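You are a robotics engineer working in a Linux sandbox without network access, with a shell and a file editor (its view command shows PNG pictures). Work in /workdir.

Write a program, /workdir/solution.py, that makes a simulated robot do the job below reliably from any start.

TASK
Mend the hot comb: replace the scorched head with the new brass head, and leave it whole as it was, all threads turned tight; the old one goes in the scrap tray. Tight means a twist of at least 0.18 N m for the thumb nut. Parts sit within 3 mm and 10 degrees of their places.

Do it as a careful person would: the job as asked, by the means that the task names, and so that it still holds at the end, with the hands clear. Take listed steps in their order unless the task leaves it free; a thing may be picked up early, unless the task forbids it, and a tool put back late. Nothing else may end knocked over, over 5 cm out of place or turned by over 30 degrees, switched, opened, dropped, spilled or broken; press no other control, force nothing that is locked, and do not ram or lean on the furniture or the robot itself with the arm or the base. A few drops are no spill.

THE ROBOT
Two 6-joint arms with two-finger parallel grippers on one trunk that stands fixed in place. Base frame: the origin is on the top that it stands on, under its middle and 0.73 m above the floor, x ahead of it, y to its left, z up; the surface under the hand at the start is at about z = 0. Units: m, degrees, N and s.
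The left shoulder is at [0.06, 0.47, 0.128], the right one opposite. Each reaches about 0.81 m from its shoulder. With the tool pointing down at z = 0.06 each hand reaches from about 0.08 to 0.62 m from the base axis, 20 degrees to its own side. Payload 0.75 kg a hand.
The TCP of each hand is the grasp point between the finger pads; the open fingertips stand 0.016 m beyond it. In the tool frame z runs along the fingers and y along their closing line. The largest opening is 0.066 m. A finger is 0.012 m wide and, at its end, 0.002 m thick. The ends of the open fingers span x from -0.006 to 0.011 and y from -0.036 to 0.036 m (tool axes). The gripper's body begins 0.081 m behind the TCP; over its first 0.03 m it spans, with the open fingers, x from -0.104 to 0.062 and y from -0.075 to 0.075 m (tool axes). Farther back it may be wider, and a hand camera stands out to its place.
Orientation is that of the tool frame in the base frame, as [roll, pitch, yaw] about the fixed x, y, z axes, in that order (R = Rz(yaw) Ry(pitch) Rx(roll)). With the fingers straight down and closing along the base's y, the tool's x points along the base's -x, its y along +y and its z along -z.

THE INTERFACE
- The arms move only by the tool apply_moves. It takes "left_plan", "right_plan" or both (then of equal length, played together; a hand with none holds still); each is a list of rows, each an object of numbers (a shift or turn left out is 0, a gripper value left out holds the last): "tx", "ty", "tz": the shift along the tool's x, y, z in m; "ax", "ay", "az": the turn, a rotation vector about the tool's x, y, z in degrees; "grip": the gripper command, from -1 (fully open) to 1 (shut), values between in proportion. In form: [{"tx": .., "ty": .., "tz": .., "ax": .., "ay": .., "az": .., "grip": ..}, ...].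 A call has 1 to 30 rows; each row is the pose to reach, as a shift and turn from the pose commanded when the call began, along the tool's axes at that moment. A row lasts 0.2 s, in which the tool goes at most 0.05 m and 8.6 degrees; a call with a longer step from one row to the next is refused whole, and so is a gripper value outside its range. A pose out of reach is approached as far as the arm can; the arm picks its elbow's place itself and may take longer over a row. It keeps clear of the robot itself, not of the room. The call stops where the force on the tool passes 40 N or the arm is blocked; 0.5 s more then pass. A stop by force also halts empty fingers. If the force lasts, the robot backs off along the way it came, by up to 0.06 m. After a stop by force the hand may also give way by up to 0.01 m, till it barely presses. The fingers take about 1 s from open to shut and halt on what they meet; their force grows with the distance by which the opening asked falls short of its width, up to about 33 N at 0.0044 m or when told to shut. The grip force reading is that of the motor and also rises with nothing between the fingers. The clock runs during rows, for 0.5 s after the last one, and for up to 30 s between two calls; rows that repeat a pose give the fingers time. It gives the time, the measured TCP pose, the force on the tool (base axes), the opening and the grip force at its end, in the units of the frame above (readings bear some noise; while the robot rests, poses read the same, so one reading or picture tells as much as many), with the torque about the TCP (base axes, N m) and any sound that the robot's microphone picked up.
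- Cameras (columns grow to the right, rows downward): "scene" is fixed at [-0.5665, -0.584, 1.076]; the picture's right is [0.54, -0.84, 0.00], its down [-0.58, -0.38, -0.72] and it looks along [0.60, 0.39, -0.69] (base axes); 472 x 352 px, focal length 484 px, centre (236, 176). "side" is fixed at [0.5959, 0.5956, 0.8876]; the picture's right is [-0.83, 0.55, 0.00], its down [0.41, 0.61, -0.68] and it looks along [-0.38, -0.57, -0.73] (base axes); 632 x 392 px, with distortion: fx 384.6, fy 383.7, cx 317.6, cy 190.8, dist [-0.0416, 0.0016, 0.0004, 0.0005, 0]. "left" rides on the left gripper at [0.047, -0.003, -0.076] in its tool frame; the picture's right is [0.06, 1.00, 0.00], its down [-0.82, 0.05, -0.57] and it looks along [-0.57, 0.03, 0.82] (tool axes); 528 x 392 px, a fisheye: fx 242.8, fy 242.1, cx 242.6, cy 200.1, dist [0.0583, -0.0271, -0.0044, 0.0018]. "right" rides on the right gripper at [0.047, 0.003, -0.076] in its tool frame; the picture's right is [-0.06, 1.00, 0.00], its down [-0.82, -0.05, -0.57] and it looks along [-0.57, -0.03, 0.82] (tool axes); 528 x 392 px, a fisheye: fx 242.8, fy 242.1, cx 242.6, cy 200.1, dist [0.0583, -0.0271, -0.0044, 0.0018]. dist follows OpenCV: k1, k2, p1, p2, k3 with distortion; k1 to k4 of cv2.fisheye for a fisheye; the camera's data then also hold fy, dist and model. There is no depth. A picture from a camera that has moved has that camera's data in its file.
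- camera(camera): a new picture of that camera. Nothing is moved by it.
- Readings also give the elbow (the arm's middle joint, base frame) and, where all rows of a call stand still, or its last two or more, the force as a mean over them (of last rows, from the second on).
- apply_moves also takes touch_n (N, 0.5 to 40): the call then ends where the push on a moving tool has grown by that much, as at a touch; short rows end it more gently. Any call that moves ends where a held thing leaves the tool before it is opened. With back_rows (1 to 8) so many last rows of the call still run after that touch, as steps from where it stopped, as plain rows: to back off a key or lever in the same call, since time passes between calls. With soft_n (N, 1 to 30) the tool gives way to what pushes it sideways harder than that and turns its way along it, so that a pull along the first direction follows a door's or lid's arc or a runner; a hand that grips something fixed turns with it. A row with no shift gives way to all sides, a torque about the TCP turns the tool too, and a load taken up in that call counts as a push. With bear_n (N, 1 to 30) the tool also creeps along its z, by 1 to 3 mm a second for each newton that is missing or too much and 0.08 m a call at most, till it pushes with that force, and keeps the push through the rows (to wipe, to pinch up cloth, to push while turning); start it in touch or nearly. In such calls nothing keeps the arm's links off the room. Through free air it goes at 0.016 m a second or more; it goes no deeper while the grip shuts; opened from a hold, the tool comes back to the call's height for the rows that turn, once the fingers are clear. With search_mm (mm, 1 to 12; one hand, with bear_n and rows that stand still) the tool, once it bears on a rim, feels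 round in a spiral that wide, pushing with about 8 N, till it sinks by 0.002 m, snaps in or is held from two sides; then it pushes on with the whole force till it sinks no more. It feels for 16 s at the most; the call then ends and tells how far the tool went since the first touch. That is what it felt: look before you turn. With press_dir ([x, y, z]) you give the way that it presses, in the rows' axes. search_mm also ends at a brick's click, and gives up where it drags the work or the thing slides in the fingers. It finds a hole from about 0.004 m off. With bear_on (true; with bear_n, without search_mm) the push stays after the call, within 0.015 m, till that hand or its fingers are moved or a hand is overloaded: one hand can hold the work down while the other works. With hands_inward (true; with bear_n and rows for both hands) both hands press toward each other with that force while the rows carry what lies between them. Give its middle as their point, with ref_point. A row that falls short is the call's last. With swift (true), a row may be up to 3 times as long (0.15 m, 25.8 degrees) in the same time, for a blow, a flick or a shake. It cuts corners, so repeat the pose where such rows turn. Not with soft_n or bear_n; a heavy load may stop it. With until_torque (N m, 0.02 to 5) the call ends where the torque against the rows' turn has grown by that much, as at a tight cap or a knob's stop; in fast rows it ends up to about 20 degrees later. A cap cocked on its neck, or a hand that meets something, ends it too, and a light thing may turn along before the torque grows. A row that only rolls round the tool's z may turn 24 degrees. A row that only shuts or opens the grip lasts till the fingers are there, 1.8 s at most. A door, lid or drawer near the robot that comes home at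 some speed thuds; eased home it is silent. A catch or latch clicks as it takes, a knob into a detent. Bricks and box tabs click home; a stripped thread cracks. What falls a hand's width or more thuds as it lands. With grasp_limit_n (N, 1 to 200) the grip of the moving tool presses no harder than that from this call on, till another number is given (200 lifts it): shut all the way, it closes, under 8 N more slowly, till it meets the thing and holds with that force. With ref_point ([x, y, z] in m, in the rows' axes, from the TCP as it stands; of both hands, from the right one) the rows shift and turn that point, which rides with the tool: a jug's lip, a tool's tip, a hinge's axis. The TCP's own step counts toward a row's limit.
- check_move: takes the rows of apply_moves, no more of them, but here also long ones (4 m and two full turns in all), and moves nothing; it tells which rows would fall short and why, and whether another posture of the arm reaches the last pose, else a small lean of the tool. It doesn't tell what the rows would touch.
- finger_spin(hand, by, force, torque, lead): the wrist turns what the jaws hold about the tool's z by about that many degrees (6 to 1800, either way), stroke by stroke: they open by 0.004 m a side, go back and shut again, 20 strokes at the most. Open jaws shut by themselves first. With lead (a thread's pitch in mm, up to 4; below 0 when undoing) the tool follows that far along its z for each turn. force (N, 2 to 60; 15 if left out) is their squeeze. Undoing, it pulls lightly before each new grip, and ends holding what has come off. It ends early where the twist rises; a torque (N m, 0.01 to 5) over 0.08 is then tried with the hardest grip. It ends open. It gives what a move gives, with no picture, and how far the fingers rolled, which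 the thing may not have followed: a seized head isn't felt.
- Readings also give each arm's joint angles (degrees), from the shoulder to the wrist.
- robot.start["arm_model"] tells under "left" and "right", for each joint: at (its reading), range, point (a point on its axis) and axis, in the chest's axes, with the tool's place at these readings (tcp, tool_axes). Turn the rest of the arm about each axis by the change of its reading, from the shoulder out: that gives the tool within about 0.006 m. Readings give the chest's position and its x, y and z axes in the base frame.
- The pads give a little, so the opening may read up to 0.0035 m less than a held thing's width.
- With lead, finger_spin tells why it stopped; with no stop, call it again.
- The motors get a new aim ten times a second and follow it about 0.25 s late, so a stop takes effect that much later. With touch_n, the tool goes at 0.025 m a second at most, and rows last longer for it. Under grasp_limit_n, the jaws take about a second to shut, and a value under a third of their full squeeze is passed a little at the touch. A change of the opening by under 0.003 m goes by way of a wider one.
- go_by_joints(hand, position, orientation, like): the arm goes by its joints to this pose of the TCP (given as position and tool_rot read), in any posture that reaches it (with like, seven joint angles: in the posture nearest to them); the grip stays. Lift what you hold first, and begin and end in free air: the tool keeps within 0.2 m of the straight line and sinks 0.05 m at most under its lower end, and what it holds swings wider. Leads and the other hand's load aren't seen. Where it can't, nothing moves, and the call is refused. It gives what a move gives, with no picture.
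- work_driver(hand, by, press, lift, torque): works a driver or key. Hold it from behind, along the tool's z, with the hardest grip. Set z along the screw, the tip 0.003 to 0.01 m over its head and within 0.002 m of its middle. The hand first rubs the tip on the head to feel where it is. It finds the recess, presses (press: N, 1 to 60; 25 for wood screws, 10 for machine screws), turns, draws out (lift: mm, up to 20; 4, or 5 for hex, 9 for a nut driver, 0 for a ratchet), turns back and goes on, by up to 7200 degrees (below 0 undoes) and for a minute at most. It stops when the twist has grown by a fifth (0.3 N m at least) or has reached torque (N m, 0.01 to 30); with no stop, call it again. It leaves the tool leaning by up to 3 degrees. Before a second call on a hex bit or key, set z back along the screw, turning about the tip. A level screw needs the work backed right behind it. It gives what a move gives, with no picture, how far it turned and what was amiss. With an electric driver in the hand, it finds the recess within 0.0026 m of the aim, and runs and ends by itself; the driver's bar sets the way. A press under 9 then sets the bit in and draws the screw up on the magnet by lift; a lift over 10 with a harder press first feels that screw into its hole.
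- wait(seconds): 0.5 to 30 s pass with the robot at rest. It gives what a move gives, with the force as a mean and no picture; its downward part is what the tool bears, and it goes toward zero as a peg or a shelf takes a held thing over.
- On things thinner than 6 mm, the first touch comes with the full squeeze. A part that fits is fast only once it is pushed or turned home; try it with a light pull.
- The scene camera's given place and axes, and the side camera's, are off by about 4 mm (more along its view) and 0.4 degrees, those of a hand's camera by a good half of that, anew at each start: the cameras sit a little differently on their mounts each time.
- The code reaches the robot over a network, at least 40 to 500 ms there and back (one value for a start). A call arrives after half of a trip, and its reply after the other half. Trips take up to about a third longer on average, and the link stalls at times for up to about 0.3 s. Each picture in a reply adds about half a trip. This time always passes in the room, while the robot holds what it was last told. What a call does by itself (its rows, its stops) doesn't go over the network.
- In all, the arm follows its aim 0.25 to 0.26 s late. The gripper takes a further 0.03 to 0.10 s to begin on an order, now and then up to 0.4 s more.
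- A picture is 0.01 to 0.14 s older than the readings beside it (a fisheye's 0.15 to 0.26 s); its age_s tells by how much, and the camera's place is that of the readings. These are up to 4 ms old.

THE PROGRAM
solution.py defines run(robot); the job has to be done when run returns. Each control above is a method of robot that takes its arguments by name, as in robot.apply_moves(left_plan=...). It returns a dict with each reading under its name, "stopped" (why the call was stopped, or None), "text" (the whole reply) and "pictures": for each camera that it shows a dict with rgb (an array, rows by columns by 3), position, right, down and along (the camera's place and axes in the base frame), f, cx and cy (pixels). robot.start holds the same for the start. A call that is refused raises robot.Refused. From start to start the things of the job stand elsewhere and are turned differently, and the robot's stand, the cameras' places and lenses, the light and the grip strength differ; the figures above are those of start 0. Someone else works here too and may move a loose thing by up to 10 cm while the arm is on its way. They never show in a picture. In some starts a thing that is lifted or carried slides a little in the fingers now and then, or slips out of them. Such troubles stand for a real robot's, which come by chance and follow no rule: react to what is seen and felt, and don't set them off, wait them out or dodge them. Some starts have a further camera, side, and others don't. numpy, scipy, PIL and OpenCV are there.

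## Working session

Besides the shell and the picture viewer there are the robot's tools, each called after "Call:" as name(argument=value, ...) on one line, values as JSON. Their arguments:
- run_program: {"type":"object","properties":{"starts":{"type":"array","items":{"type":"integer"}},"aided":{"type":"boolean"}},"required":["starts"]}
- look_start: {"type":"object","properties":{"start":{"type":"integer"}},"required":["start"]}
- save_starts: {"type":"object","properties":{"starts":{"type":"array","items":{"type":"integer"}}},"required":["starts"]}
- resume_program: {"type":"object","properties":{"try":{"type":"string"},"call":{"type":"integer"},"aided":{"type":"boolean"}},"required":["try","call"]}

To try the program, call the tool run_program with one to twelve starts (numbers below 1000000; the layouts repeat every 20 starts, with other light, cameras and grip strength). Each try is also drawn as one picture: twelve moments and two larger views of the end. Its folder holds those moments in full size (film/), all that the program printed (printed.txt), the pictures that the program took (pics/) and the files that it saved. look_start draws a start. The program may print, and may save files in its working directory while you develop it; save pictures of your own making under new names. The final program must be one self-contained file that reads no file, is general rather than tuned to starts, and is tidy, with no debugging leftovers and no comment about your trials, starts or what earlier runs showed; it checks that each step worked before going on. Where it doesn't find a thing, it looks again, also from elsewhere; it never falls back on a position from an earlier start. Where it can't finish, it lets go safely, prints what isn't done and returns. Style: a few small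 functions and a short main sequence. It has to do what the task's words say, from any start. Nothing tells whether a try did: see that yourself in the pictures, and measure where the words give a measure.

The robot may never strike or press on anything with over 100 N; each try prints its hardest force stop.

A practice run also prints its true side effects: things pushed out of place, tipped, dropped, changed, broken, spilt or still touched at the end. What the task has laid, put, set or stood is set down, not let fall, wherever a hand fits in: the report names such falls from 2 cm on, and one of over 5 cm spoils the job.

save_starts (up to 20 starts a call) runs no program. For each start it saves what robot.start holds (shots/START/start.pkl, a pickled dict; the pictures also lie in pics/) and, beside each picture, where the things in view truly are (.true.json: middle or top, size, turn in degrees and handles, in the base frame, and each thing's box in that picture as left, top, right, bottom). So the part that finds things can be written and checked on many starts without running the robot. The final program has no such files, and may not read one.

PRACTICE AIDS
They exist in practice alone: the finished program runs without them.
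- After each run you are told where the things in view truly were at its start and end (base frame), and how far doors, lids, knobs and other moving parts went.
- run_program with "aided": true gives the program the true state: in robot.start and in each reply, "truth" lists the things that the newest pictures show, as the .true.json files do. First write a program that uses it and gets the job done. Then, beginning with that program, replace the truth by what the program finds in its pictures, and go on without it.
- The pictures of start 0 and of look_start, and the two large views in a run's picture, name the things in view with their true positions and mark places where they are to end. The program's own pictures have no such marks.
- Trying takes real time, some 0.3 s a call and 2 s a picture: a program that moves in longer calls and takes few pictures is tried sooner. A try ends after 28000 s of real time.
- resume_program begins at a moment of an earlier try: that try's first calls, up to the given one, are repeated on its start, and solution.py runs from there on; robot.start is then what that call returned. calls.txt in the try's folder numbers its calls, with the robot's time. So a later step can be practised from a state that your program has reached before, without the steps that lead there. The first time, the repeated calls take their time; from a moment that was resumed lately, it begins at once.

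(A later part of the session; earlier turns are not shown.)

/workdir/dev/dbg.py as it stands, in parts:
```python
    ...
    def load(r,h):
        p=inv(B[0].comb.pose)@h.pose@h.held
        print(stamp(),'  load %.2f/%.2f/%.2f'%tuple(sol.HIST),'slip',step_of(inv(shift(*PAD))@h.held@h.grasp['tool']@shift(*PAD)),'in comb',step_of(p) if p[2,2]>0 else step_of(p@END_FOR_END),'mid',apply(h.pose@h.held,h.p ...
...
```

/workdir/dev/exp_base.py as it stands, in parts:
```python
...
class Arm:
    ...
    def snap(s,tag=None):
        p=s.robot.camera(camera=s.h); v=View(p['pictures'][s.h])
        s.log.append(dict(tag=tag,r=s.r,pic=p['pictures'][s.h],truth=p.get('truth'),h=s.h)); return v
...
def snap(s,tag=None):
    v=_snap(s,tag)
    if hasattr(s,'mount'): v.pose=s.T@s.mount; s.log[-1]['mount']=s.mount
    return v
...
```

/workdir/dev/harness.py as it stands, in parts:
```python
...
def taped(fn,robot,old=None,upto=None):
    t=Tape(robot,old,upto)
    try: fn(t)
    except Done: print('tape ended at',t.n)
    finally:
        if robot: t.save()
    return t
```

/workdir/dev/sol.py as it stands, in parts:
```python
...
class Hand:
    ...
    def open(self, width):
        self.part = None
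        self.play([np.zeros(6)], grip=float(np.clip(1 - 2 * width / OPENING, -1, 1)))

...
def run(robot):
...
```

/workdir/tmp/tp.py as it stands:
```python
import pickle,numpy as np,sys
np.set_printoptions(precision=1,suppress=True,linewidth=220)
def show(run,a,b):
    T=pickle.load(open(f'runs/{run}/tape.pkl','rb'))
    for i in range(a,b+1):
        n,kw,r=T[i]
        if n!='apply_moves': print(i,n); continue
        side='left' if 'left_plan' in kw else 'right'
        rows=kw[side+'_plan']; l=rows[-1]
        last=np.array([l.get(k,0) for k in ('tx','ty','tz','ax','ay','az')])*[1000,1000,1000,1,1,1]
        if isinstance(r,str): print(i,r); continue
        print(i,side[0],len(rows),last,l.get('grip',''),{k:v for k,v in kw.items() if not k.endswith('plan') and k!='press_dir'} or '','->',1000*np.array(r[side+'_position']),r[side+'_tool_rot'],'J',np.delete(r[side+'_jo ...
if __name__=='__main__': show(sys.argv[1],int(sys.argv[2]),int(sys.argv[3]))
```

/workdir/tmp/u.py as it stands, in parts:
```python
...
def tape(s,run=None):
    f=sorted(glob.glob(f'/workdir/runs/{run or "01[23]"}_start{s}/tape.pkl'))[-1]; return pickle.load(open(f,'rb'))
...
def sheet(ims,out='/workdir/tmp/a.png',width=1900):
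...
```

```bash
cd /workdir; echo 145; awk -F'[][]' '$2>=286 && $2<=300' runs/024_start145/log.txt | cut -c1-200 | tail -9;  python tmp/tp.py 024_start145 290 298 | cut -c1-200; echo 152; grep -B3 -A2 MISHAP runs/024_start152/log.txt | cut -c1-200; python tmp/tp.py 024_start152 234 241 | cut -c1-200
```

```text
145
     opt 6.3[288] PLAN heat guard left w 26.5 pick [  70.9 -159.8   19.7] lean 30 hd -134 goal [245.4 -83.2 207.1] lean 30 hd -100 direct
[293] MISHAP ('stopped in row 6 (left hand): the arm was blocked; the commanded pose is now the measured one',) 
     opt 9.2[293] PLAN heat guard right w 26.5 pick [  65.8 -164.9   19. ] lean 40 hd 46 goal [245.4 -83.1 207.1] lean 40 hd 80 direct
[294] MISHAP ('stopped in row 4 (left hand): the force on the tool passed its limit at 41 N (the readings are from after the stop); the commanded pose is now the measured one',) 
     opt 10.5[294] PLAN heat guard right w 26.5 pick [  64.2 -166.6   17.7] lean -20 hd -134 goal [245.4 -83.1 207.1] lean -20 hd -100 direct
[295] MISHAP ('stopped in row 4 (left hand): the force on the tool passed its limit at 48 N (the readings are from after the stop); the commanded pose is now the measured one',) 
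     opt 11.5[295] PLAN heat guard left w 26.5 pick [  72.2 -158.4   19. ] lean 40 hd -134 goal [245.4 -83.1 207.1] lean 40 hd -100 direct
[297]   see heat guard 0.00 |x| 0.0 at [  69.  -161.7    0. ] yaw -134.5 dhand [ 0. -0.  0.  0. -0.  0.]
290 r 15 [  -6.     6.9 -113.5   -1.7    9.7   -4.7]   -> [ 280.7 -218.4  389.8] [-179.6, -0.2, 179.6] J [ 48.8   5.6  50.2  -0.1 124.8  49.1] F [-6.1, -7.1, -9.8] w 0.0656 
291 l 16 [ -85.5 -246.2   15.1   10.6   -7.    58.5]   -> [383.9 222.9 310.8] [-173.9, 9.8, 121.8] J [ 32.6   7.5  65.3   9.9 100.9 -23.8] F [-8.6, 5.5, -5.9] w 0.0656 
292 l 16 [-143.8 -311.2  174.5   16.2  -11.5   59.8]   -> [213.6 -91.9 195. ] [-178.7, 26.1, 61.5] J [ 67.7  37.4  44.1  20.9  82.8 -50.9] F [1.1, 7.4, 0.9] w 0.0659 
293 l 9 [-39.2 -78.7 148.3   5.4  -5.1  15.7]   -> [ 191.  -121.2  166.7] [175.4, 29.4, 50.6] J [ 70.3  39.7  46.5  23.   74.8 -60.2] F [8.0, -31.1, 1.4] w 0.0659 stopped in row 6 (left hand): the arm
294 l 16 [ 243.4   -0.9 -274.3  -13.2   13.1  -54. ]   -> [ 190.8 -119.4  166.9] [174.7, 29.1, 48.9] J [ 70.3  39.5  46.9  23.   74.9 -61.8] F [-0.4, -2.1, 0.4] w 0.0659 stopped in row 4 (left hand): 
295 l 16 [ 243.3   -7.8 -272.7  -12.9   13.2  -54.7]   -> [ 190.6 -116.8  166.9] [173.6, 28.4, 46.1] J [ 70.3  39.   47.7  22.6  75.  -64.3] F [5.7, -37.6, -5.3] w 0.0662 stopped in row 4 (left hand):
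296 l 12 [-17.6 -65.  109.9   5.3 -12.5   1.2]   -> [ 105.1 -136.3   80.6] [177.0, 41.6, 44.0] J [ 75.3  39.9  67.7  42.6  54.7 -79.5] F [1.3, -1.0, 3.8] w 0.0656 
297 camera
298 l 16 [  70.2   37.9 -304.3  -13.1   11.4  -34.6]   -> [304.3  24.8 252.3] [-171.1, 27.4, 86.2] J [ 51.8  19.4  63.7  25.   82.7 -44.4] F [8.1, -11.3, 4.5] w 0.0656 
152
[226]   see heat guard 0.79 |x| 0.7 at [  10.8 -188.3    0. ] yaw -135.1 dhand [-0.2 -0.3  0.7 -0.1  0.2  0.1]
[229]   see heat guard 0.00 |x| 0.0 at [  10.8 -188.3    0. ] yaw -135.1 dhand [ 0.  0. -0. -0.  0.  0.]
     opt 7.5[232] PLAN heat guard left w 26.5 pick [  12.7 -186.4   19.7] lean 30 hd -135 goal [165.8 -86.2 207.3] lean 30 hd -100 direct
[238] MISHAP ('stopped in row 5 (left hand): the force on the tool passed its limit at 54 N (the readings are from after the stop); the commanded pose is now the measured one',) 
Setback: stopped in row 5 (left hand): the force on the tool passed its limit at 54 N (the readings are from after the stop); the commanded pose is now the measured one.
     opt 9.0[238] PLAN heat guard right w 26.5 pick [   7.6 -191.5   19.1] lean 40 hd 45 goal [165.8 -86.1 207.3] lean 40 hd 80 direct
234 r 16 [ -62.3 -115.5  -34.8    2.6   11.3   15.6]   -> [ 243.7 -343.9  375.6] [-178.5, 1.5, 174.5] J [ 36.4 -18.9  80.2  -2.4 118.6  40.8] F [-2.9, -1.1, -7.0] w 0.0656 
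235 r 6 [  9.7  -5.4 -14.7  -1.2   1.8  -5.6]   -> [ 233.4 -348.4  390.8] [-179.8, -0.4, -180.0] J [ 35.  -18.9  76.8   0.1 122.6  35. ] F [-3.9, -2.3, -8.0] w 0.0656 
236 l 16 [ -92.4 -230.3   14.7    8.7   -6.5   51.2]   -> [391.7 241.9 315. ] [-174.8, 9.0, 129.4] J [ 30.6   6.5  65.6   8.1 101.1 -18.4] F [-3.9, 1.3, -1.6] w 0.0656 
237 l 16 [-122.1 -304.   164.2   14.6   -8.9   53.2]   -> [237.6 -68.4 197.1] [-175.9, 22.7, 74.9] J [ 65.7  33.6  49.5  17.6  82.  -40.4] F [-6.2, 10.8, -4.3] w 0.0656 
238 l 11 [ -86.6 -149.7  170.6    8.2   -6.8   25.2]   -> [216.4 -95.2 186.3] [179.8, 25.1, 61.2] J [ 68.1  37.8  44.7  19.3  81.3 -50.9] F [1.1, -1.0, -0.1] w 0.0658 stopped in row 5 (left hand): the
239 l 16 [ 244.1   24.6 -246.9  -12.8    9.7  -52.7]   -> [392.  181.6 300.2] [-173.3, 12.0, 117.6] J [ 35.9  12.8  60.5  11.5  98.9 -24.7] F [9.3, -6.8, 5.3] w 0.0656 
240 l 16 [286.5  42.2 -91.9 -12.3   7.7 -62.9]   -> [299.7 472.6 328.2] [-179.4, 0.2, 179.6] J [ -1.2 -19.6  90.7   0.7 108.7  -1.4] F [6.5, 0.7, 4.0] w 0.0656 
241 l 2 [-0.8 -2.4  3.1 -0.7  0.8 -0.4]   -> [298.9 472.  325.9] [-180.0, -0.2, -179.7] J [ -0.4 -19.6  91.1   0.  108.8  -0.2] F [3.6, 0.7, 5.1] w 0.0656 
```

```bash
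cd /workdir; echo 157; awk -F'[][]' '$2>=285 && $2<=540' runs/024_start157/log.txt | cut -c1-190 | grep -v 'see comb' | head -60; grep -B8 slipped runs/024_start145/log.txt | grep -v ' see ' | cut -c1-220
```

```text
157
[299] find thumb nut 8 True [232.3 333.1  20. ] [232.3 333.1  10. ] truth [  44 -112   10] y172.0 t0
[311]   see thumb nut 0.37 |x| 1.2 at [232.3 333.1  20. ] yaw -15.0 dhand [ 0.  0.  0.  0. -0.  0.]
[311]   see thumb nut 0.34 |x| 0.9 at [232.3 333.1  20. ] yaw -15.0 dhand [0. 0. 0. 0. 0. 0.]
[311] find thumb nut 2 False   truth [  44 -112   10] y172.0 t0
[337] find thumb nut 8 True [  56.2 -107.4   13. ] [  49.  -114.3   13. ] truth [  44 -112   10] y172.0 t0
[348]   see thumb nut 0.39 |x| 1.2 at [  56.2 -107.4   13. ] yaw -136.3 dhand [ 0.  0. -0.  0. -0. -0.]
[348]   see thumb nut 0.27 |x| 1.2 at [  56.2 -107.4   13. ] yaw -136.3 dhand [ 0.  0. -0. -0.  0. -0.]
[348] find thumb nut 2 False   truth [  44 -112   10] y172.0 t0
[372] find thumb nut 8 True [437.   72.1  13. ] [429.7  65.2  13. ] truth [  44 -112   10] y172.0 t0
[372] find thumb nut 0 False   truth [  44 -112   10] y172.0 t0
[372] MISHAP ('the thumb nut is not in sight',) 
[376]   on rod thumb nut None col 0.73 truth [  44 -112   10] y172.0 t0
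[379]   on rod thumb nut None col 0.73 truth [  44 -112   10] y172.0 t0
[386] find thumb nut 2 True [192.6 -85.8  13. ] [199.3 -93.3  13. ] truth [  44 -112   10] y172.0 t0
[392]   see thumb nut 0.36 |x| 1.1 at [192.6 -85.8  13. ] yaw -48.2 dhand [ 0.  0.  0. -0.  0.  0.]
[392]   see thumb nut 0.05 |x| 0.3 at [192.6 -85.8  13. ] yaw -48.2 dhand [ 0.  0.  0. -0. -0. -0.]
[392] find thumb nut 2 True [461.6 147.5  20. ] [461.6 147.5  10. ] truth [  44 -112   10] y172.0 t0
     opt inf     opt inf     opt inf     opt inf     opt inf     opt inf     opt inf[392] MISHAP ('no hand can get at the thumb nut',) 
[395]   on rod thumb nut None col 0.73 truth [  44 -112   10] y172.0 t0
[398]   on rod thumb nut None col 0.73 truth [  44 -112   10] y172.0 t0
[405] find thumb nut 2 True [452.4  -0.1  13. ] [447.2   8.4  13. ] truth [  44 -112   10] y172.0 t0
[405] find thumb nut 0 False   truth [  44 -112   10] y172.0 t0
[428] find thumb nut 8 True [237.2 327.2  20. ] [237.2 327.2  10. ] truth [  44 -112   10] y172.0 t0
[440]   see thumb nut 0.36 |x| 0.5 at [237.2 327.2  20. ] yaw -165.7 dhand [ 0.  0.  0.  0. -0. -0.]
[440]   see thumb nut 0.39 |x| 0.6 at [237.2 327.2  20. ] yaw -165.7 dhand [ 0.  0.  0. -0. -0.  0.]
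[440] find thumb nut 2 False   truth [  44 -112   10] y172.0 t0
[465] find thumb nut 8 True [  52.  -106.3   13. ] [  49.8 -116.    13. ] truth [  44 -112   10] y172.0 t0
[476]   see thumb nut 0.39 |x| 1.8 at [  52.  -106.3   13. ] yaw -102.4 dhand [ 0.  0. -0. -0.  0. -0.]
[476]   see thumb nut 0.23 |x| 0.9 at [  52.  -106.3   13. ] yaw -102.4 dhand [ 0. -0. -0. -0.  0. -0.]
[476] find thumb nut 2 False   truth [  44 -112   10] y172.0 t0
[500] find thumb nut 8 True [551.4  91.4  13. ] [548.8  81.7  13. ] truth [  44 -112   10] y172.0 t0
[500] find thumb nut 0 False   truth [  44 -112   10] y172.0 t0
[500] MISHAP ('the thumb nut is not in sight',) 
[504]   on rod thumb nut None col 0.73 truth [  44 -112   10] y172.0 t0
[507]   on rod thumb nut None col 0.73 truth [  44 -112   10] y172.0 t0
[514] find thumb nut 2 True [  52.5 -109.5   13. ] [  43.5 -113.9   13. ] truth [  44 -112   10] y172.0 t0
[521]   see thumb nut 0.42 |x| 0.8 at [  52.2 -108.2   13. ] yaw -2.9 dhand [ 0.5 -1.2 -0.1 -8.4 -0.   0.1]
[521]   see thumb nut 0.13 |x| 0.5 at [  52.2 -108.2   13. ] yaw -2.9 dhand [-0. -0. -0. -0. -0. -0.]
     opt 8.7[521] PLAN thumb nut right w 26.0 pick [  37.1 -118.6   20.9] lean -30 hd -146 goal [ 214.  -125.9  219.2] lean 61 hd 79 direct
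[524]   see thumb nut 0.29 |x| 0.8 at [  52.2 -108.2   13. ] yaw -145.5 dhand [ 0.  0.  0.  0. -0.  0.]
[531] find thumb nut 2 True [  47.3 -114.6    0. ] [  47.3 -114.6   10. ] truth [  44 -112   10] y172.0 t0
[538]   see thumb nut 0.63 |x| 0.6 at [  46.6 -113.6    0. ] yaw 1.1 dhand [-0.9  1.9  0.6  0.1 -0.1  0.7]
[538]   see thumb nut 0.56 |x| 0.8 at [  46.5 -113.5    0. ] yaw 1.0 dhand [-0.7  0.4  0.9  0.1  0.2 -0.1]
     opt 5.3[538] PLAN thumb nut right w 26.0 pick [  46.9 -114.1   21.5] lean 20 hd 121 goal [ 214.  -125.9  219.2] lean 21 hd 79 direct
[540]   see thumb nut 0.58 |x| 0.3 at [  46.5 -113.5    0. ] yaw 1.1 dhand [-0.1  0.3  0.3  0.1  0.   0.1]
     opt inf     opt inf     opt 43.7     opt inf     opt 16.4     opt inf     opt inf[159] PLAN brass head right w 44.8 pick [ 301.7 -157.6   17.9] lean -30 hd -104 goal [ 460. -280.   72.] lean 60 hd -7 DETOUR
[172]   approach [ 0.  -0.1  0.7  0.1 -0.  -0.1]  t 359.5 p [ 302.5 -156.5   17.3] w 65.9 F [-4.8, -4.2, 2.8] M [-0.01, -0.14, 0.01]  
[173]   press (3,) {'rows': 4} t 360.9 p [ 302.9 -156.    17.3] w 65.9 F [-5.8, -7.4, 5.1] M [0.04, 0.09, 0.01]  
[174]   shut ()  t 362.7 p [ 303.4 -156.    16.6] w 44.0 F [-4.4, -4.1, 3.2] M [0.14, 0.2, 0.01]  
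[177]   load 0.58/0.60/0.57 slip [-2.7  0.2 -2.5 -0.8  0.6 -1. ] in comb [ 33.7  83.   38.6 -57.   76.7 -63.8] mid [ 300.1 -162.7   36.6] truth [ 301 -163   37] y165.0 t91
[178] MISHAP ('the brass head slipped out of the fingers',) 
Setback: the brass head slipped out of the fingers.
```

```bash
cd /workdir; cat > tmp/snap.py <<'E'
# python tmp/snap.py TAG START : replays and pickles the bench at each route / find call
import sys,io,contextlib,pickle
tag,s=sys.argv[1:3]
sys.path.insert(0,f'/workdir/old/{tag}')
import sol,harness,numpy as np
from sol import *
T=[]; snaps={'route':[],'find':[]}
def dump(b,*a):
    keep=[(h.robot,h.reading) for h in b.hands]
    for h in b.hands: h.robot=None; h.reading={k:v for k,v in h.reading.items() if k!='pictures'}
    for x in a:
        for v in (x if isinstance(x,list) else []): v.slopes={}
    blob=pickle.dumps((b,*a))
    for h,k in zip(b.hands,keep): h.robot,h.reading=k
    return blob
def wrap(name):
    f=getattr(Bench,name)
    def g(b,*a):
        if name=='route' or T[0].n>40: snaps[name].append((T[0].n,dump(b,*a),dict(T[0].truth)))
        return f(b,*a)
    setattr(Bench,name,g)
wrap('route'); wrap('find')
def main(t): T.append(t); sol.run(t)
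with contextlib.redirect_stdout(io.StringIO()): harness.taped(main,None,f'/workdir/runs/{tag}_start{s}/tape.pkl',*map(int,sys.argv[3:]))
for k,v in snaps.items(): pickle.dump(v,open(f'/workdir/runs/{tag}_start{s}/{k}.pkl','wb'))
print(s,T[0].n,{k:len(v) for k,v in snaps.items()})
E
export OMP_NUM_THREADS=1 OPENBLAS_NUM_THREADS=1; df -h /workdir | tail -1; (for a in "157 540" "147 340" "153" "150"; do timeout 900 python tmp/snap.py 024 $a; done > tmp/o1.txt 2>&1 &); (for a in "145 330" "152 300" "159 420" "158"; do timeout 900 python tmp/snap.py 024 $a; done > tmp/o2.txt 2>&1 &) ; python - <<'E'
import pickle,sys
sys.path.insert(0,'tmp')
from u import sheet,np,cv2
T=pickle.load(open('runs/024_start157/tape.pkl','rb'))
ims=[]
for i in list(range(262,290))+list(range(338,349))+list(range(508,539)):
    if T[i][0]=='camera':
        im=np.array(list(T[i][2]['pictures'].values())[0]['rgb'],np.uint8)[:260,60:440].copy(); cv2.putText(im,str(i),(5,20),0,0.7,(255,255,0),2); ims.append(im)
sheet(ims)
E
awk -F'[][]' '$2>=255 && $2<=290' runs/024_start157/log.txt | cut -c1-170 | tail -5; awk -F'[][]' '$2>=318 && $2<=332' runs/024_start147/log.txt | cut -c1-200 | grep -v 'see comb';  awk -F'[][]' '$2>=402 && $2<=411' runs/024_start159/log.txt | cut -c1-200 | grep -v 'see comb'
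```

```text
/dev/vda        252G  5.8G   76G   8% /
[262]   see thumb nut 0.00 |x| 0.0 at [  11.7 -189.9   -0. ] yaw -135.6 dhand [-0.  0. -0.  0. -0.  0.]
     opt 5.4[265] PLAN thumb nut right w 26.0 pick [  13.5 -188.    21.2] lean 30 hd -136 goal [ 214.5 -125.1  219.2] lean 31 hd 79 direct
[268]   see thumb nut 0.00 |x| 0.0 at [  11.7 -189.9    0. ] yaw -135.6 dhand [-0.  0. -0.  0.  0.  0.]
[276] find thumb nut 2 True [465.2   7.7  13. ] [474.8  10.4  13. ] truth [  44 -112   10] y172.0 t0
[276] find thumb nut 0 False   truth [  44 -112   10] y172.0 t0
[319]   approach [ 0.7  0.7 -0.2  0.3  0.1  0. ]  t 645.5 p [245.1 -88.1 270.8] w 25.2 F [4.9, 7.4, 4.0] M [-0.16, 0.13, 0.06]  
[320]   load 0.57/0.56/0.56 slip [-0.7 -0.1  0.6  0.3 -0.3 -0. ] in comb [  0.6  -0.6 248.8   0.4   0.4 -89.9] mid [245.5 -86.6 259. ] truth [246 -86 259] y112.0 t0
[323]   approach [ 0.2  0.4  0.7 -0.1 -0.2 -0. ]  t 650.3 p [245.5 -87.4 260.3] w 25.2 F [1.9, 4.4, 3.8] M [-0.2, 0.05, 0.0]  
[324]   load 0.57/0.58/0.58 slip [-0.7 -0.1  0.5  0.3 -0.3  0. ] in comb [ -0.1  -0.5 238.3  -0.3   0.1 -90. ] mid [245.7 -85.9 248.6] truth [246 -85 249] y111.0 t1
[326]   approach [ 0.7 -1.2 -0.4  0.2 -0.   0.3]  t 653.7 p [246.9 -88.4 254.6] w 25.2 F [1.1, 1.6, 0.5] M [-0.01, 0.06, 0.03]  
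[327]   load 0.55/0.55/0.55 slip [-0.3 -0.1  0.   0.3  0.1  0. ] in comb [  1.4   1.2 233.    0.4  -0.2 -90.3] mid [247.1 -87.5 243.2] truth [248 -86 242] y111.0 t1
[328]   press (5,) {'rows': 8} t 657.2 p [247.3 -88.1 251.9] w 25.2 F [1.5, 2.4, 7.1] M [-0.11, 0.06, 0.01]  
[329]   load 0.57/0.57/0.58 slip [-0.5 -0.1  0.3  0.3 -0.   0.2] in comb [  0.5   1.6 230.2  -0.2   0.5 -90.6] mid [247.5 -86.8 240.4] truth [248 -86 240] y111.0 t1
[330]   press (7,) {'search_mm': 4} t 675.5 p [246.6 -94.7 251.7] w 24.4 F [-2.1, -5.0, 6.6] M [0.23, 0.0, -0.01]  ['the right tool went since the first touch: [-0.0006, -0.0065, -0.0002]']
[331]   load 0.66/0.65/0.65 slip [-0.9 -0.1  0.5  0.2  4.4  0.3] in comb [  7.    2.2 230.1   2.7  -2.1 -90.9] mid [247.1 -92.8 240.2] truth [248 -92 240] y105.0 t3
[331] MISHAP ('the thumb nut missed the rod',) 
[332]   shut ()  t 677.6 p [246.6 -94.3 251.6] w 24.4 F [-1.3, -4.7, 6.8] M [0.14, -0.02, 0.02]  
[403]   approach [-0.5 -0.  -2.5  0.1 -0.2  0.1]  t 798.1 p [320.  -87.5 257.2] w 24.8 F [2.1, 3.1, 1.3] M [0.08, 0.01, 0.0]  
[404]   load 0.62/0.62/0.62 slip [-2.2 -0.   1.8 -0.1 -1.2 -1.1] in comb [  0.9   0.  235.    0.    0.1 149.7] mid [320.9 -82.3 245.5] truth [316 -90 245] y-73.0 t1
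[405]   press (5,) {'rows': 8} t 801.9 p [320.2 -87.7 252.3] w 24.8 F [3.3, 3.2, 6.7] M [-0.14, 0.04, 0.03]  
[406]   load 0.62/0.61/0.61 slip [-2.3  0.   1.9 -0.1 -1.2 -1.2] in comb [  0.7   0.4 230.1   1.2  -0.3 149.7] mid [321.2 -82.3 240.6] truth [316 -90 240] y-73.0 t0
[407]   press (5,) {'rows': 8} t 805.5 p [320.  -87.7 252.4] w 24.8 F [3.8, 2.9, 10.1] M [-0.18, 0.08, 0.04]  
[408]   load 0.61/0.61/0.61 slip [-2.2 -0.   1.8 -0.1 -1.2 -1.4] in comb [  0.6   0.2 230.3   1.5  -0.4 149.8] mid [321.  -82.3 240.8] truth [316 -90 240] y-73.0 t0
[409]   press (7,) {'search_mm': 4} t 814.4 p [320.8 -82.7 243.6] w 24.1 F [-1.4, -2.3, -1.4] M [0.09, -0.25, -0.07] stopped in row 6 (right hand): it sank and bears again, or is held from two sides; 
[410]   load 0.53/0.54/0.27 slip [-4.5  0.1 -0.5 -0.2 -1.4 -1.4] in comb [ -5.2   0.2 224.6   1.7  -0.3 149.7] mid [322.  -76.6 235.1] truth [317 -85 235] y-79.0 t0
[410] MISHAP ('the thumb nut missed the rod',) 
[411]   shut ()  t 816.6 p [320.8 -82.8 243.6] w 24.1 F [-2.6, -1.8, -1.1] M [0.12, -0.19, -0.06]  
```

View /workdir/tmp/a.png

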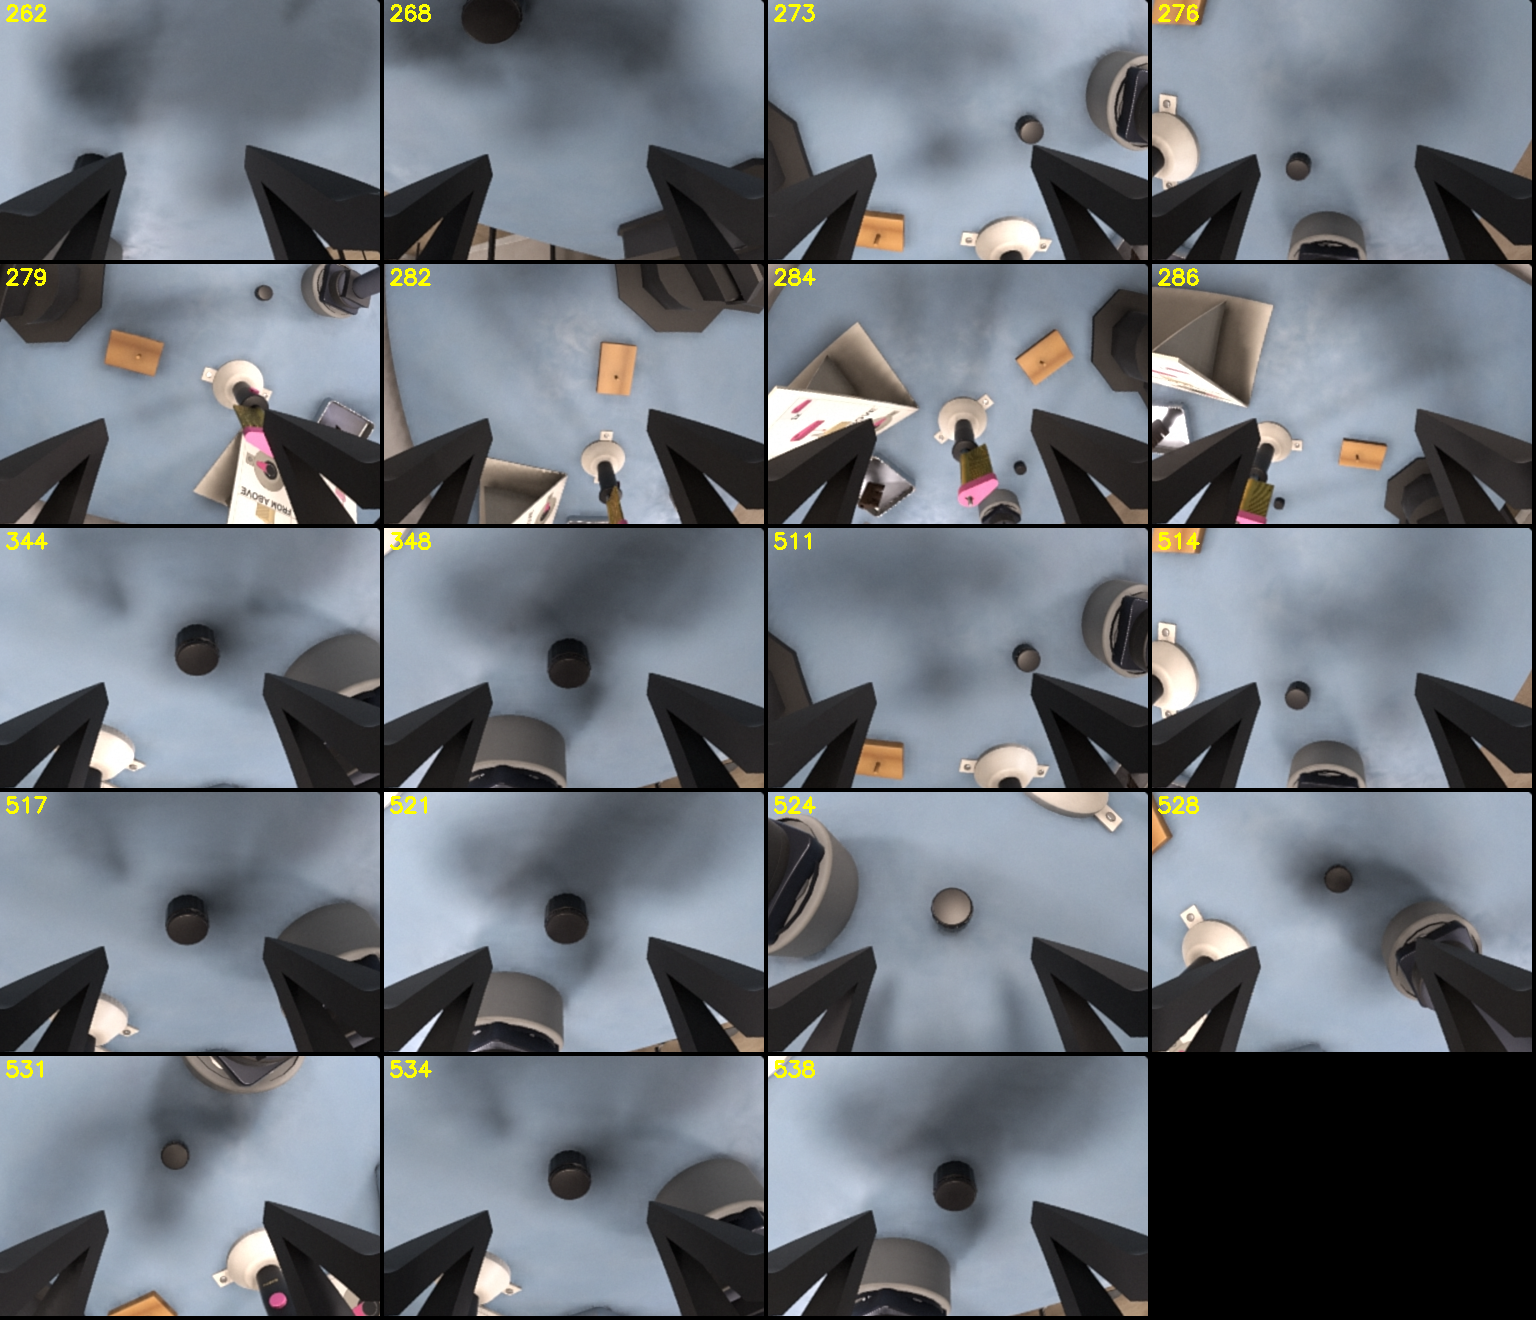

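```bash
cd /workdir; ls; cat tmp/o1.txt tmp/o2.txt | tail -20; ls runs/024_start*/{route,find}.pkl; wc -l dev/*.py; nproc
```

```text
dev
old
pics
runs
shots
solution.py
start0
tmp
     2 dev/build.py
    80 dev/dbg.py
    26 dev/exp1.py
    88 dev/exp_base.py
    91 dev/fit.py
   118 dev/geo.py
    46 dev/harness.py
   130 dev/p1_geo.py
   239 dev/p2_fit.py
   145 dev/p3_things.py
   214 dev/p4_hand.py
   213 dev/p5_bench.py
   345 dev/p6_job.py
  1286 dev/sol.py
  3023 total
2ls: cannot access 'runs/024_start*/route.pkl': No such file or directory
ls: cannot access 'runs/024_start*/find.pkl': No such file or directory
```

```bash
cd /workdir; cat dev/p5_bench.py
```

```text
# ---------------------------------------------------------------- the work bench

OUTLOOKS = [(150, 230, 10), (250, 370, 85), (320, 230, 130), (400, 270, 180)]
TALL, HOVER = 280, 70.0
CLIMBS = (0, 40, 80, 130, 190, 250, 320)
MAST = apply(turn('y', -15), lathe((35, 0), (35, 600)).wire[::2])
ARM_BASE = lathe((100, -128), (100, 0)).wire[::2]


class Bench:
    """What is known of the things on the table, and the hands that move among them."""

    def __init__(self, robot):
        self.belief = belief = Belief()
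        self.hands = [Hand(robot, side, belief) for side in ('right', 'left')]
        head = dict(heights=(135, 141), grasps=head_grasps(), alike=[np.eye(4), END_FOR_END], rests=(np.eye(4), ON_SIDE, turn('y', -90)))
        self.comb = Thing(belief, 'comb', FOOT + HANDLE + ROD, white, patch=FOOT)
        self.tray = Thing(belief, 'scrap tray', TRAY, grey)
        self.old_head = Part(belief, 'scorched head', HEAD, brown, **head)
        self.new_head = Part(belief, 'brass head', HEAD, brassy, **head)
        self.guard = Part(belief, 'heat guard', GUARD, pink, (207, 212), guard_grasps(), [np.eye(4)])
        self.nut = Part(belief, 'thumb nut', NUT, black, (NUT_SEAT, NUT_LOOSE + 3), nut_grasps(), turn('z', np.arange(0, 360, 30)),
                        rests=turn('y', [0, 90, 180]))
        self.things = [self.comb, self.tray, self.old_head, self.new_head, self.guard, self.nut]
        self.stack = {part: part.seat for part in (self.old_head, self.guard, self.nut)}
        self.bare = np.zeros(table_grid(5).shape[:2], bool)
        self.clutter = table_grid(10).reshape(-1, 3) + (0, 0, TALL)

    def place(self, thing):
        """Where a thing stands, on the comb or on the table; None if it is held or lost."""
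        if thing in self.stack:
            return None if self.comb.guess is None else self.comb.pose @ shift(z=self.stack[thing])
        return None if thing.guess is None else thing.pose

    def shape(self, thing):
        on_top = self.stack.items() if thing is self.comb else ()
        return thing.solids + [solid for part, height in on_top for solid in raised(part.solids, height)]

    def blockers(self, view, sought=None):
        others = [thing for thing in self.things if thing is not sought and thing.guess is not None]
        return view.blockers + [(self.shape(thing), inv(view.pose) @ thing.pose) for thing in others]

    def obstacles(self, without=None):
        known = [(thing, self.place(thing)) for thing in self.things if thing is not without]
        wires = [apply(pose, solid.wire) for thing, pose in known if pose is not None for solid in thing.solids]
        return cKDTree(np.vstack([self.clutter, MAST, *wires, *(ARM_BASE + hand.shoulder for hand in self.hands)]))

    def find(self, thing, views):
        """Looks for a thing in pictures and takes the sighting that they bear out best."""
        thing.guess, solids, belief = None, self.shape(thing), self.belief
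        sightings = {view: recognise(view, thing, solids, self.blockers(view, thing)) for view in views}
        ranked = sorted(((merit, view, pose) for view in views for merit, pose, _ in sightings[view]), key=lambda item: -item[0])
        before = best = (0.0, belief.mean, belief.cov, None, None)
        for _, first, pose in ranked[:6]:
            belief.mean, belief.cov = before[1:3]
            thing.put(pose, 40, 15)
            total = sum(belief.learn(view, thing, solids, self.blockers(view, thing), [fit for *_, fit in sightings[view]]) ** 2
                        for view in sorted(views, key=lambda view: view is not first))
            if total > best[0]:
                best = total, belief.mean, belief.cov, thing.guess, thing.slot
        _, belief.mean, belief.cov, thing.guess, thing.slot = best
        return thing.guess is not None

    def confirm(self, view, thing):
        """Whether a picture shows a thing about where it is believed to be; the belief is sharpened by it."""
        thing = self.comb if thing in self.stack else thing
        return self.belief.learn(view, thing, self.shape(thing), self.blockers(view, thing)) > 0

    def measure_on_rod(self, view, part):
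        """Notes how high a picture shows a part on the rod, or that it is not there."""
        self.stack.pop(part, None)
        self.confirm(view, self.comb)
        comb, root = inv(view.pose) @ self.comb.pose, np.diag([0.7, 0.7, 3, 1, 1, 3])
        fits = [refine(view, part.solids, comb @ shift(z=z), root, self.blockers(view)) for z in np.arange(part.seat, ROD_TIP + 1, 4)]
        fits = [fit for fit in fits if fit[0] > SEEN and view.coloured(part, fit[1], view.blockers) > 0.3]
        if fits:
            self.stack[part] = (inv(comb) @ max(fits, key=merit)[1])[2, 3]

    def circle(self, point, distance, lean):
        """Pictures of a point from two sides, taken by the hand that does it most easily."""
        headings, leans = np.mgrid[0:360:20, -10:41:10].reshape(2, -1)
        poses, obstacles = shift(*point) @ aim(headings, leans) @ shift(z=-distance), self.obstacles()
        apart = np.cos(np.radians(headings[:, None] - headings))
        options = []
        for hand in self.hands:
            cost = hand.strain(poses, obstacles, OPENING, 40) + ((leans - lean) / 30) ** 2 + norm(point - hand.shoulder) / 200
            pairs = cost[:, None] + cost + 3 * (apart + 0.3) ** 2 + 20 * (hand.part is not None)
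            options.append((pairs.min(), hand, np.unravel_index(pairs.argmin(), pairs.shape)))
        cost, hand, pair = min(options, key=lambda option: option[0])
        for index in pair if cost < 100 else ():
            self.travel(hand, poses[index])
            yield hand.look()

    def scan(self, twist=0):
        """Pictures of the whole table from above."""
        views = []
        for hand in self.hands:
            for x, y, heading in OUTLOOKS:
                self.travel(hand, shift(x, hand.sign * y, 350) @ aim(-hand.sign * (heading + twist), 0))
                views.append(hand.look())
        return views

    def map_table(self, views):
        """Carves away all room through which some picture shows the table top. What is left stands in the way."""
        grid, levels = table_grid(5), np.arange(0, 130, 10)
        empty, seen = np.zeros((2, len(levels), *grid.shape[:2]), bool)
        for view in views:
            shown = view.shown(self.blockers(view))
            table = ndimage.binary_erosion(tabletop(*view.colours) & ~view.glare, iterations=2) & shown
            for k, z in enumerate(levels):
                empty[k] |= view.flatten(table, grid + (0, 0, z)) > 0.9
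                seen[k] |= view.flatten(shown, grid + (0, 0, z)) > 0.9
        filled = np.logical_and.accumulate(ndimage.binary_opening(seen & ~empty, np.ones((1, 3, 3))))
        height = np.where(filled[-1], TALL, 10 * filled.sum(axis=0))
        self.bare = empty[0]
        self.clutter = np.vstack([grid[::2, ::2][height[::2, ::2] >= z] + (0, 0, z) for z in range(10, TALL + 1, 10)])

    def shun(self, point):
        """Notes that something stands at a point of the table."""
        self.clutter = np.vstack([self.clutter, lathe((30, 0), (30, point[2])).wire + point * (1, 1, 0)])

    def free_spots(self):
        """Upright poses at the roomiest places on the table, turned about as the comb is."""
        room = 5 * ndimage.distance_transform_edt(np.pad(self.bare, 1))[1:-1, 1:-1][::6, ::6].ravel()
        points = table_grid(5)[::6, ::6].reshape(-1, 3)
        room = np.min([room, self.obstacles().query(points)[0], *(norm(points - hand.shoulder, axis=1) - 230 for hand in self.hands)], axis=0)
        distance = norm(points - self.comb.pose[:3, 3], axis=1)
        chosen = np.argsort(np.abs(distance - 200) / 8 - np.minimum(room, 90))[:30]
        return np.array([shift(*point) @ turn('z', heading) @ axes_of(self.comb.guess)
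                         for point in points[chosen] for heading in range(0, 360, 45)])

    def travel(self, hand, goal):
        """Takes a hand up, across and down to a pose, as low as is clear. The other hand goes home first."""
        for other in self.hands:
            if other is not hand and not near(other.read, other.home, 60, 30):
                self.route(other, other.corrected(other.home))
        self.route(hand, goal)

    def route(self, hand, goal):
        """Goes up, across by the joints (swinging forward round the mast if need be) and down, by the least strained way."""
        start, shares = hand.pose, np.linspace(0, 1, 24)
        rises, falls, swings = np.array(list(product(CLIMBS, CLIMBS, (0, 25, 50)))).T
        first, last = hand.joints(shift(z=rises) @ start), hand.joints(shift(z=falls) @ goal)

        def across(shares):
            joints = first[:, None] + (last - first)[:, None] * shares[:, None]
            joints[..., 0] += hand.sign * swings[:, None] * np.sin(np.pi * shares)
            return hand.pose_at(joints)

        up, down = shift(z=rises[:, None] * shares[3::4]) @ start, shift(z=falls[:, None] * shares[-4::-4]) @ goal
        paths = np.concatenate([up, across(shares), down], axis=1)
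        lengths = norm(np.diff(paths[..., :3, 3], axis=1, prepend=start[None, None, :3, 3].repeat(len(paths), 0)), axis=2)
        strains = np.minimum(hand.strain(paths, self.obstacles(), hand.width, 50, load=True), 1000)
        best = np.argmin(np.sum((8 * strains + 1) * (lengths + 0.5), axis=1) + 4 * swings)
        count = int((np.abs(last - first)[best].max() + 2 * swings[best]) / 5) + 2
        hand.follow([shift(z=rises[best]) @ start, *across(np.linspace(0, 1, count))[best, 1:], goal])

    def effort(self, hand, part, places, grasps, obstacles):
        """What it costs to take or leave a part at each place with each grasp: low grasps that lean forward are best."""
        tools, widths = places[:, None] @ grasps['tool'], grasps['width']
        foot = apply(places, part.points)[..., 2].min(axis=1)[:, None]
        on_rod, lean = foot > 100, bearing(-tools[..., 2, 0], -tools[..., 2, 2])
        cost = ((lean - 25) / 35) ** 2 + (tools[..., 2, 3] - foot) / np.where(on_rod, 10, 40) + norm(tools[..., :3, 3] - hand.shoulder, axis=2) / 400
        cost[(tools[..., 2, 2] > -0.45) | (np.abs(tools[..., 2, 1]) > 0.3) | (on_rod & (widths == ACROSS))] = np.inf
        for width in np.unique(widths):
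            these = np.isfinite(cost) & (widths == width)
            for poses in (tools, tools @ shift(z=-HOVER), shift(z=np.where(on_rod, ROD_TIP + 20 - foot, 30)) @ tools):
                cost[these] += hand.strain(poses[these], obstacles, min(width + 20, OPENING))
        return cost

    def cheapest(self, part, goals, onward, obstacles):
        """The best way to take a part to one of the goals in one grasp, as (cost, hand, grasp, goal)."""
        options, place = [(np.inf, None, None, None)], self.place(part)
        for hand in self.hands:
            pick = self.effort(hand, part, place[None], part.grasps, obstacles)[0]
            tools = place @ part.grasps['tool']
            pick += np.abs(hand.joints(tools) - hand.joints(hand.pose)).max(axis=1) / 300
            pick += sum(5 * np.exp(-np.sum(np.square((tools - tried) / (1, 1, 1, 25)), axis=(1, 2))) for tried in part.tried)
            chosen = np.argsort(pick)[:min(np.sum(pick < 100), 20000 // len(goals))]
            if len(chosen):
                costs = pick[chosen] + self.effort(hand, part, goals, part.grasps[chosen], obstacles) + np.reshape(onward, (-1, 1))
                goal, grasp = np.unravel_index(np.argmin(costs), costs.shape)
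                options.append((costs[goal, grasp], hand, part.grasps[chosen[grasp]], goals[goal]))
        return min(options, key=lambda option: option[0])

    def nearest_goal(self, hand, goals):
        """The goal that a hand can best take its load to, as it holds it."""
        costs = self.effort(hand, hand.part, goals, np.array([(inv(hand.held), hand.width)], GRASP), self.obstacles())[:, 0]
        if costs.min() > 100:
            raise Mishap(f'there is no way to put the {hand.part.name} down')
        return goals[costs.argmin()]

    def plan(self, part, goals):
        """The hand, grasp and goal to take a part to one of the goals, or first to a spot where it can be grasped anew."""
        obstacles = self.obstacles(part)
        options = [self.cheapest(part, goals, 0, obstacles)]
        if options[0][0] > 12:
            spots, onward = self.free_spots(), np.inf
            for hand in self.hands:
                leave = self.effort(hand, part, goals[:24], part.grasps, obstacles).min(axis=0)
                chosen = np.argsort(leave)[:6]
                onward = np.minimum(onward, (self.effort(hand, part, spots, part.grasps[chosen], obstacles) + leave[chosen]).min(axis=1))
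            for alike in part.alike[:2]:
                options += [self.cheapest(part, spots @ stance @ alike, 40 * k if k else onward, obstacles)
                            for k, stance in enumerate(part.stances)]
        cost, hand, grasp, goal = min(options, key=lambda option: option[0])
        if cost > 100:
            part.guess = None
            raise Mishap(f'no hand can get at the {part.name}')
        part.tried.append(self.place(part) @ grasp['tool'])
        return hand, grasp, goal
```

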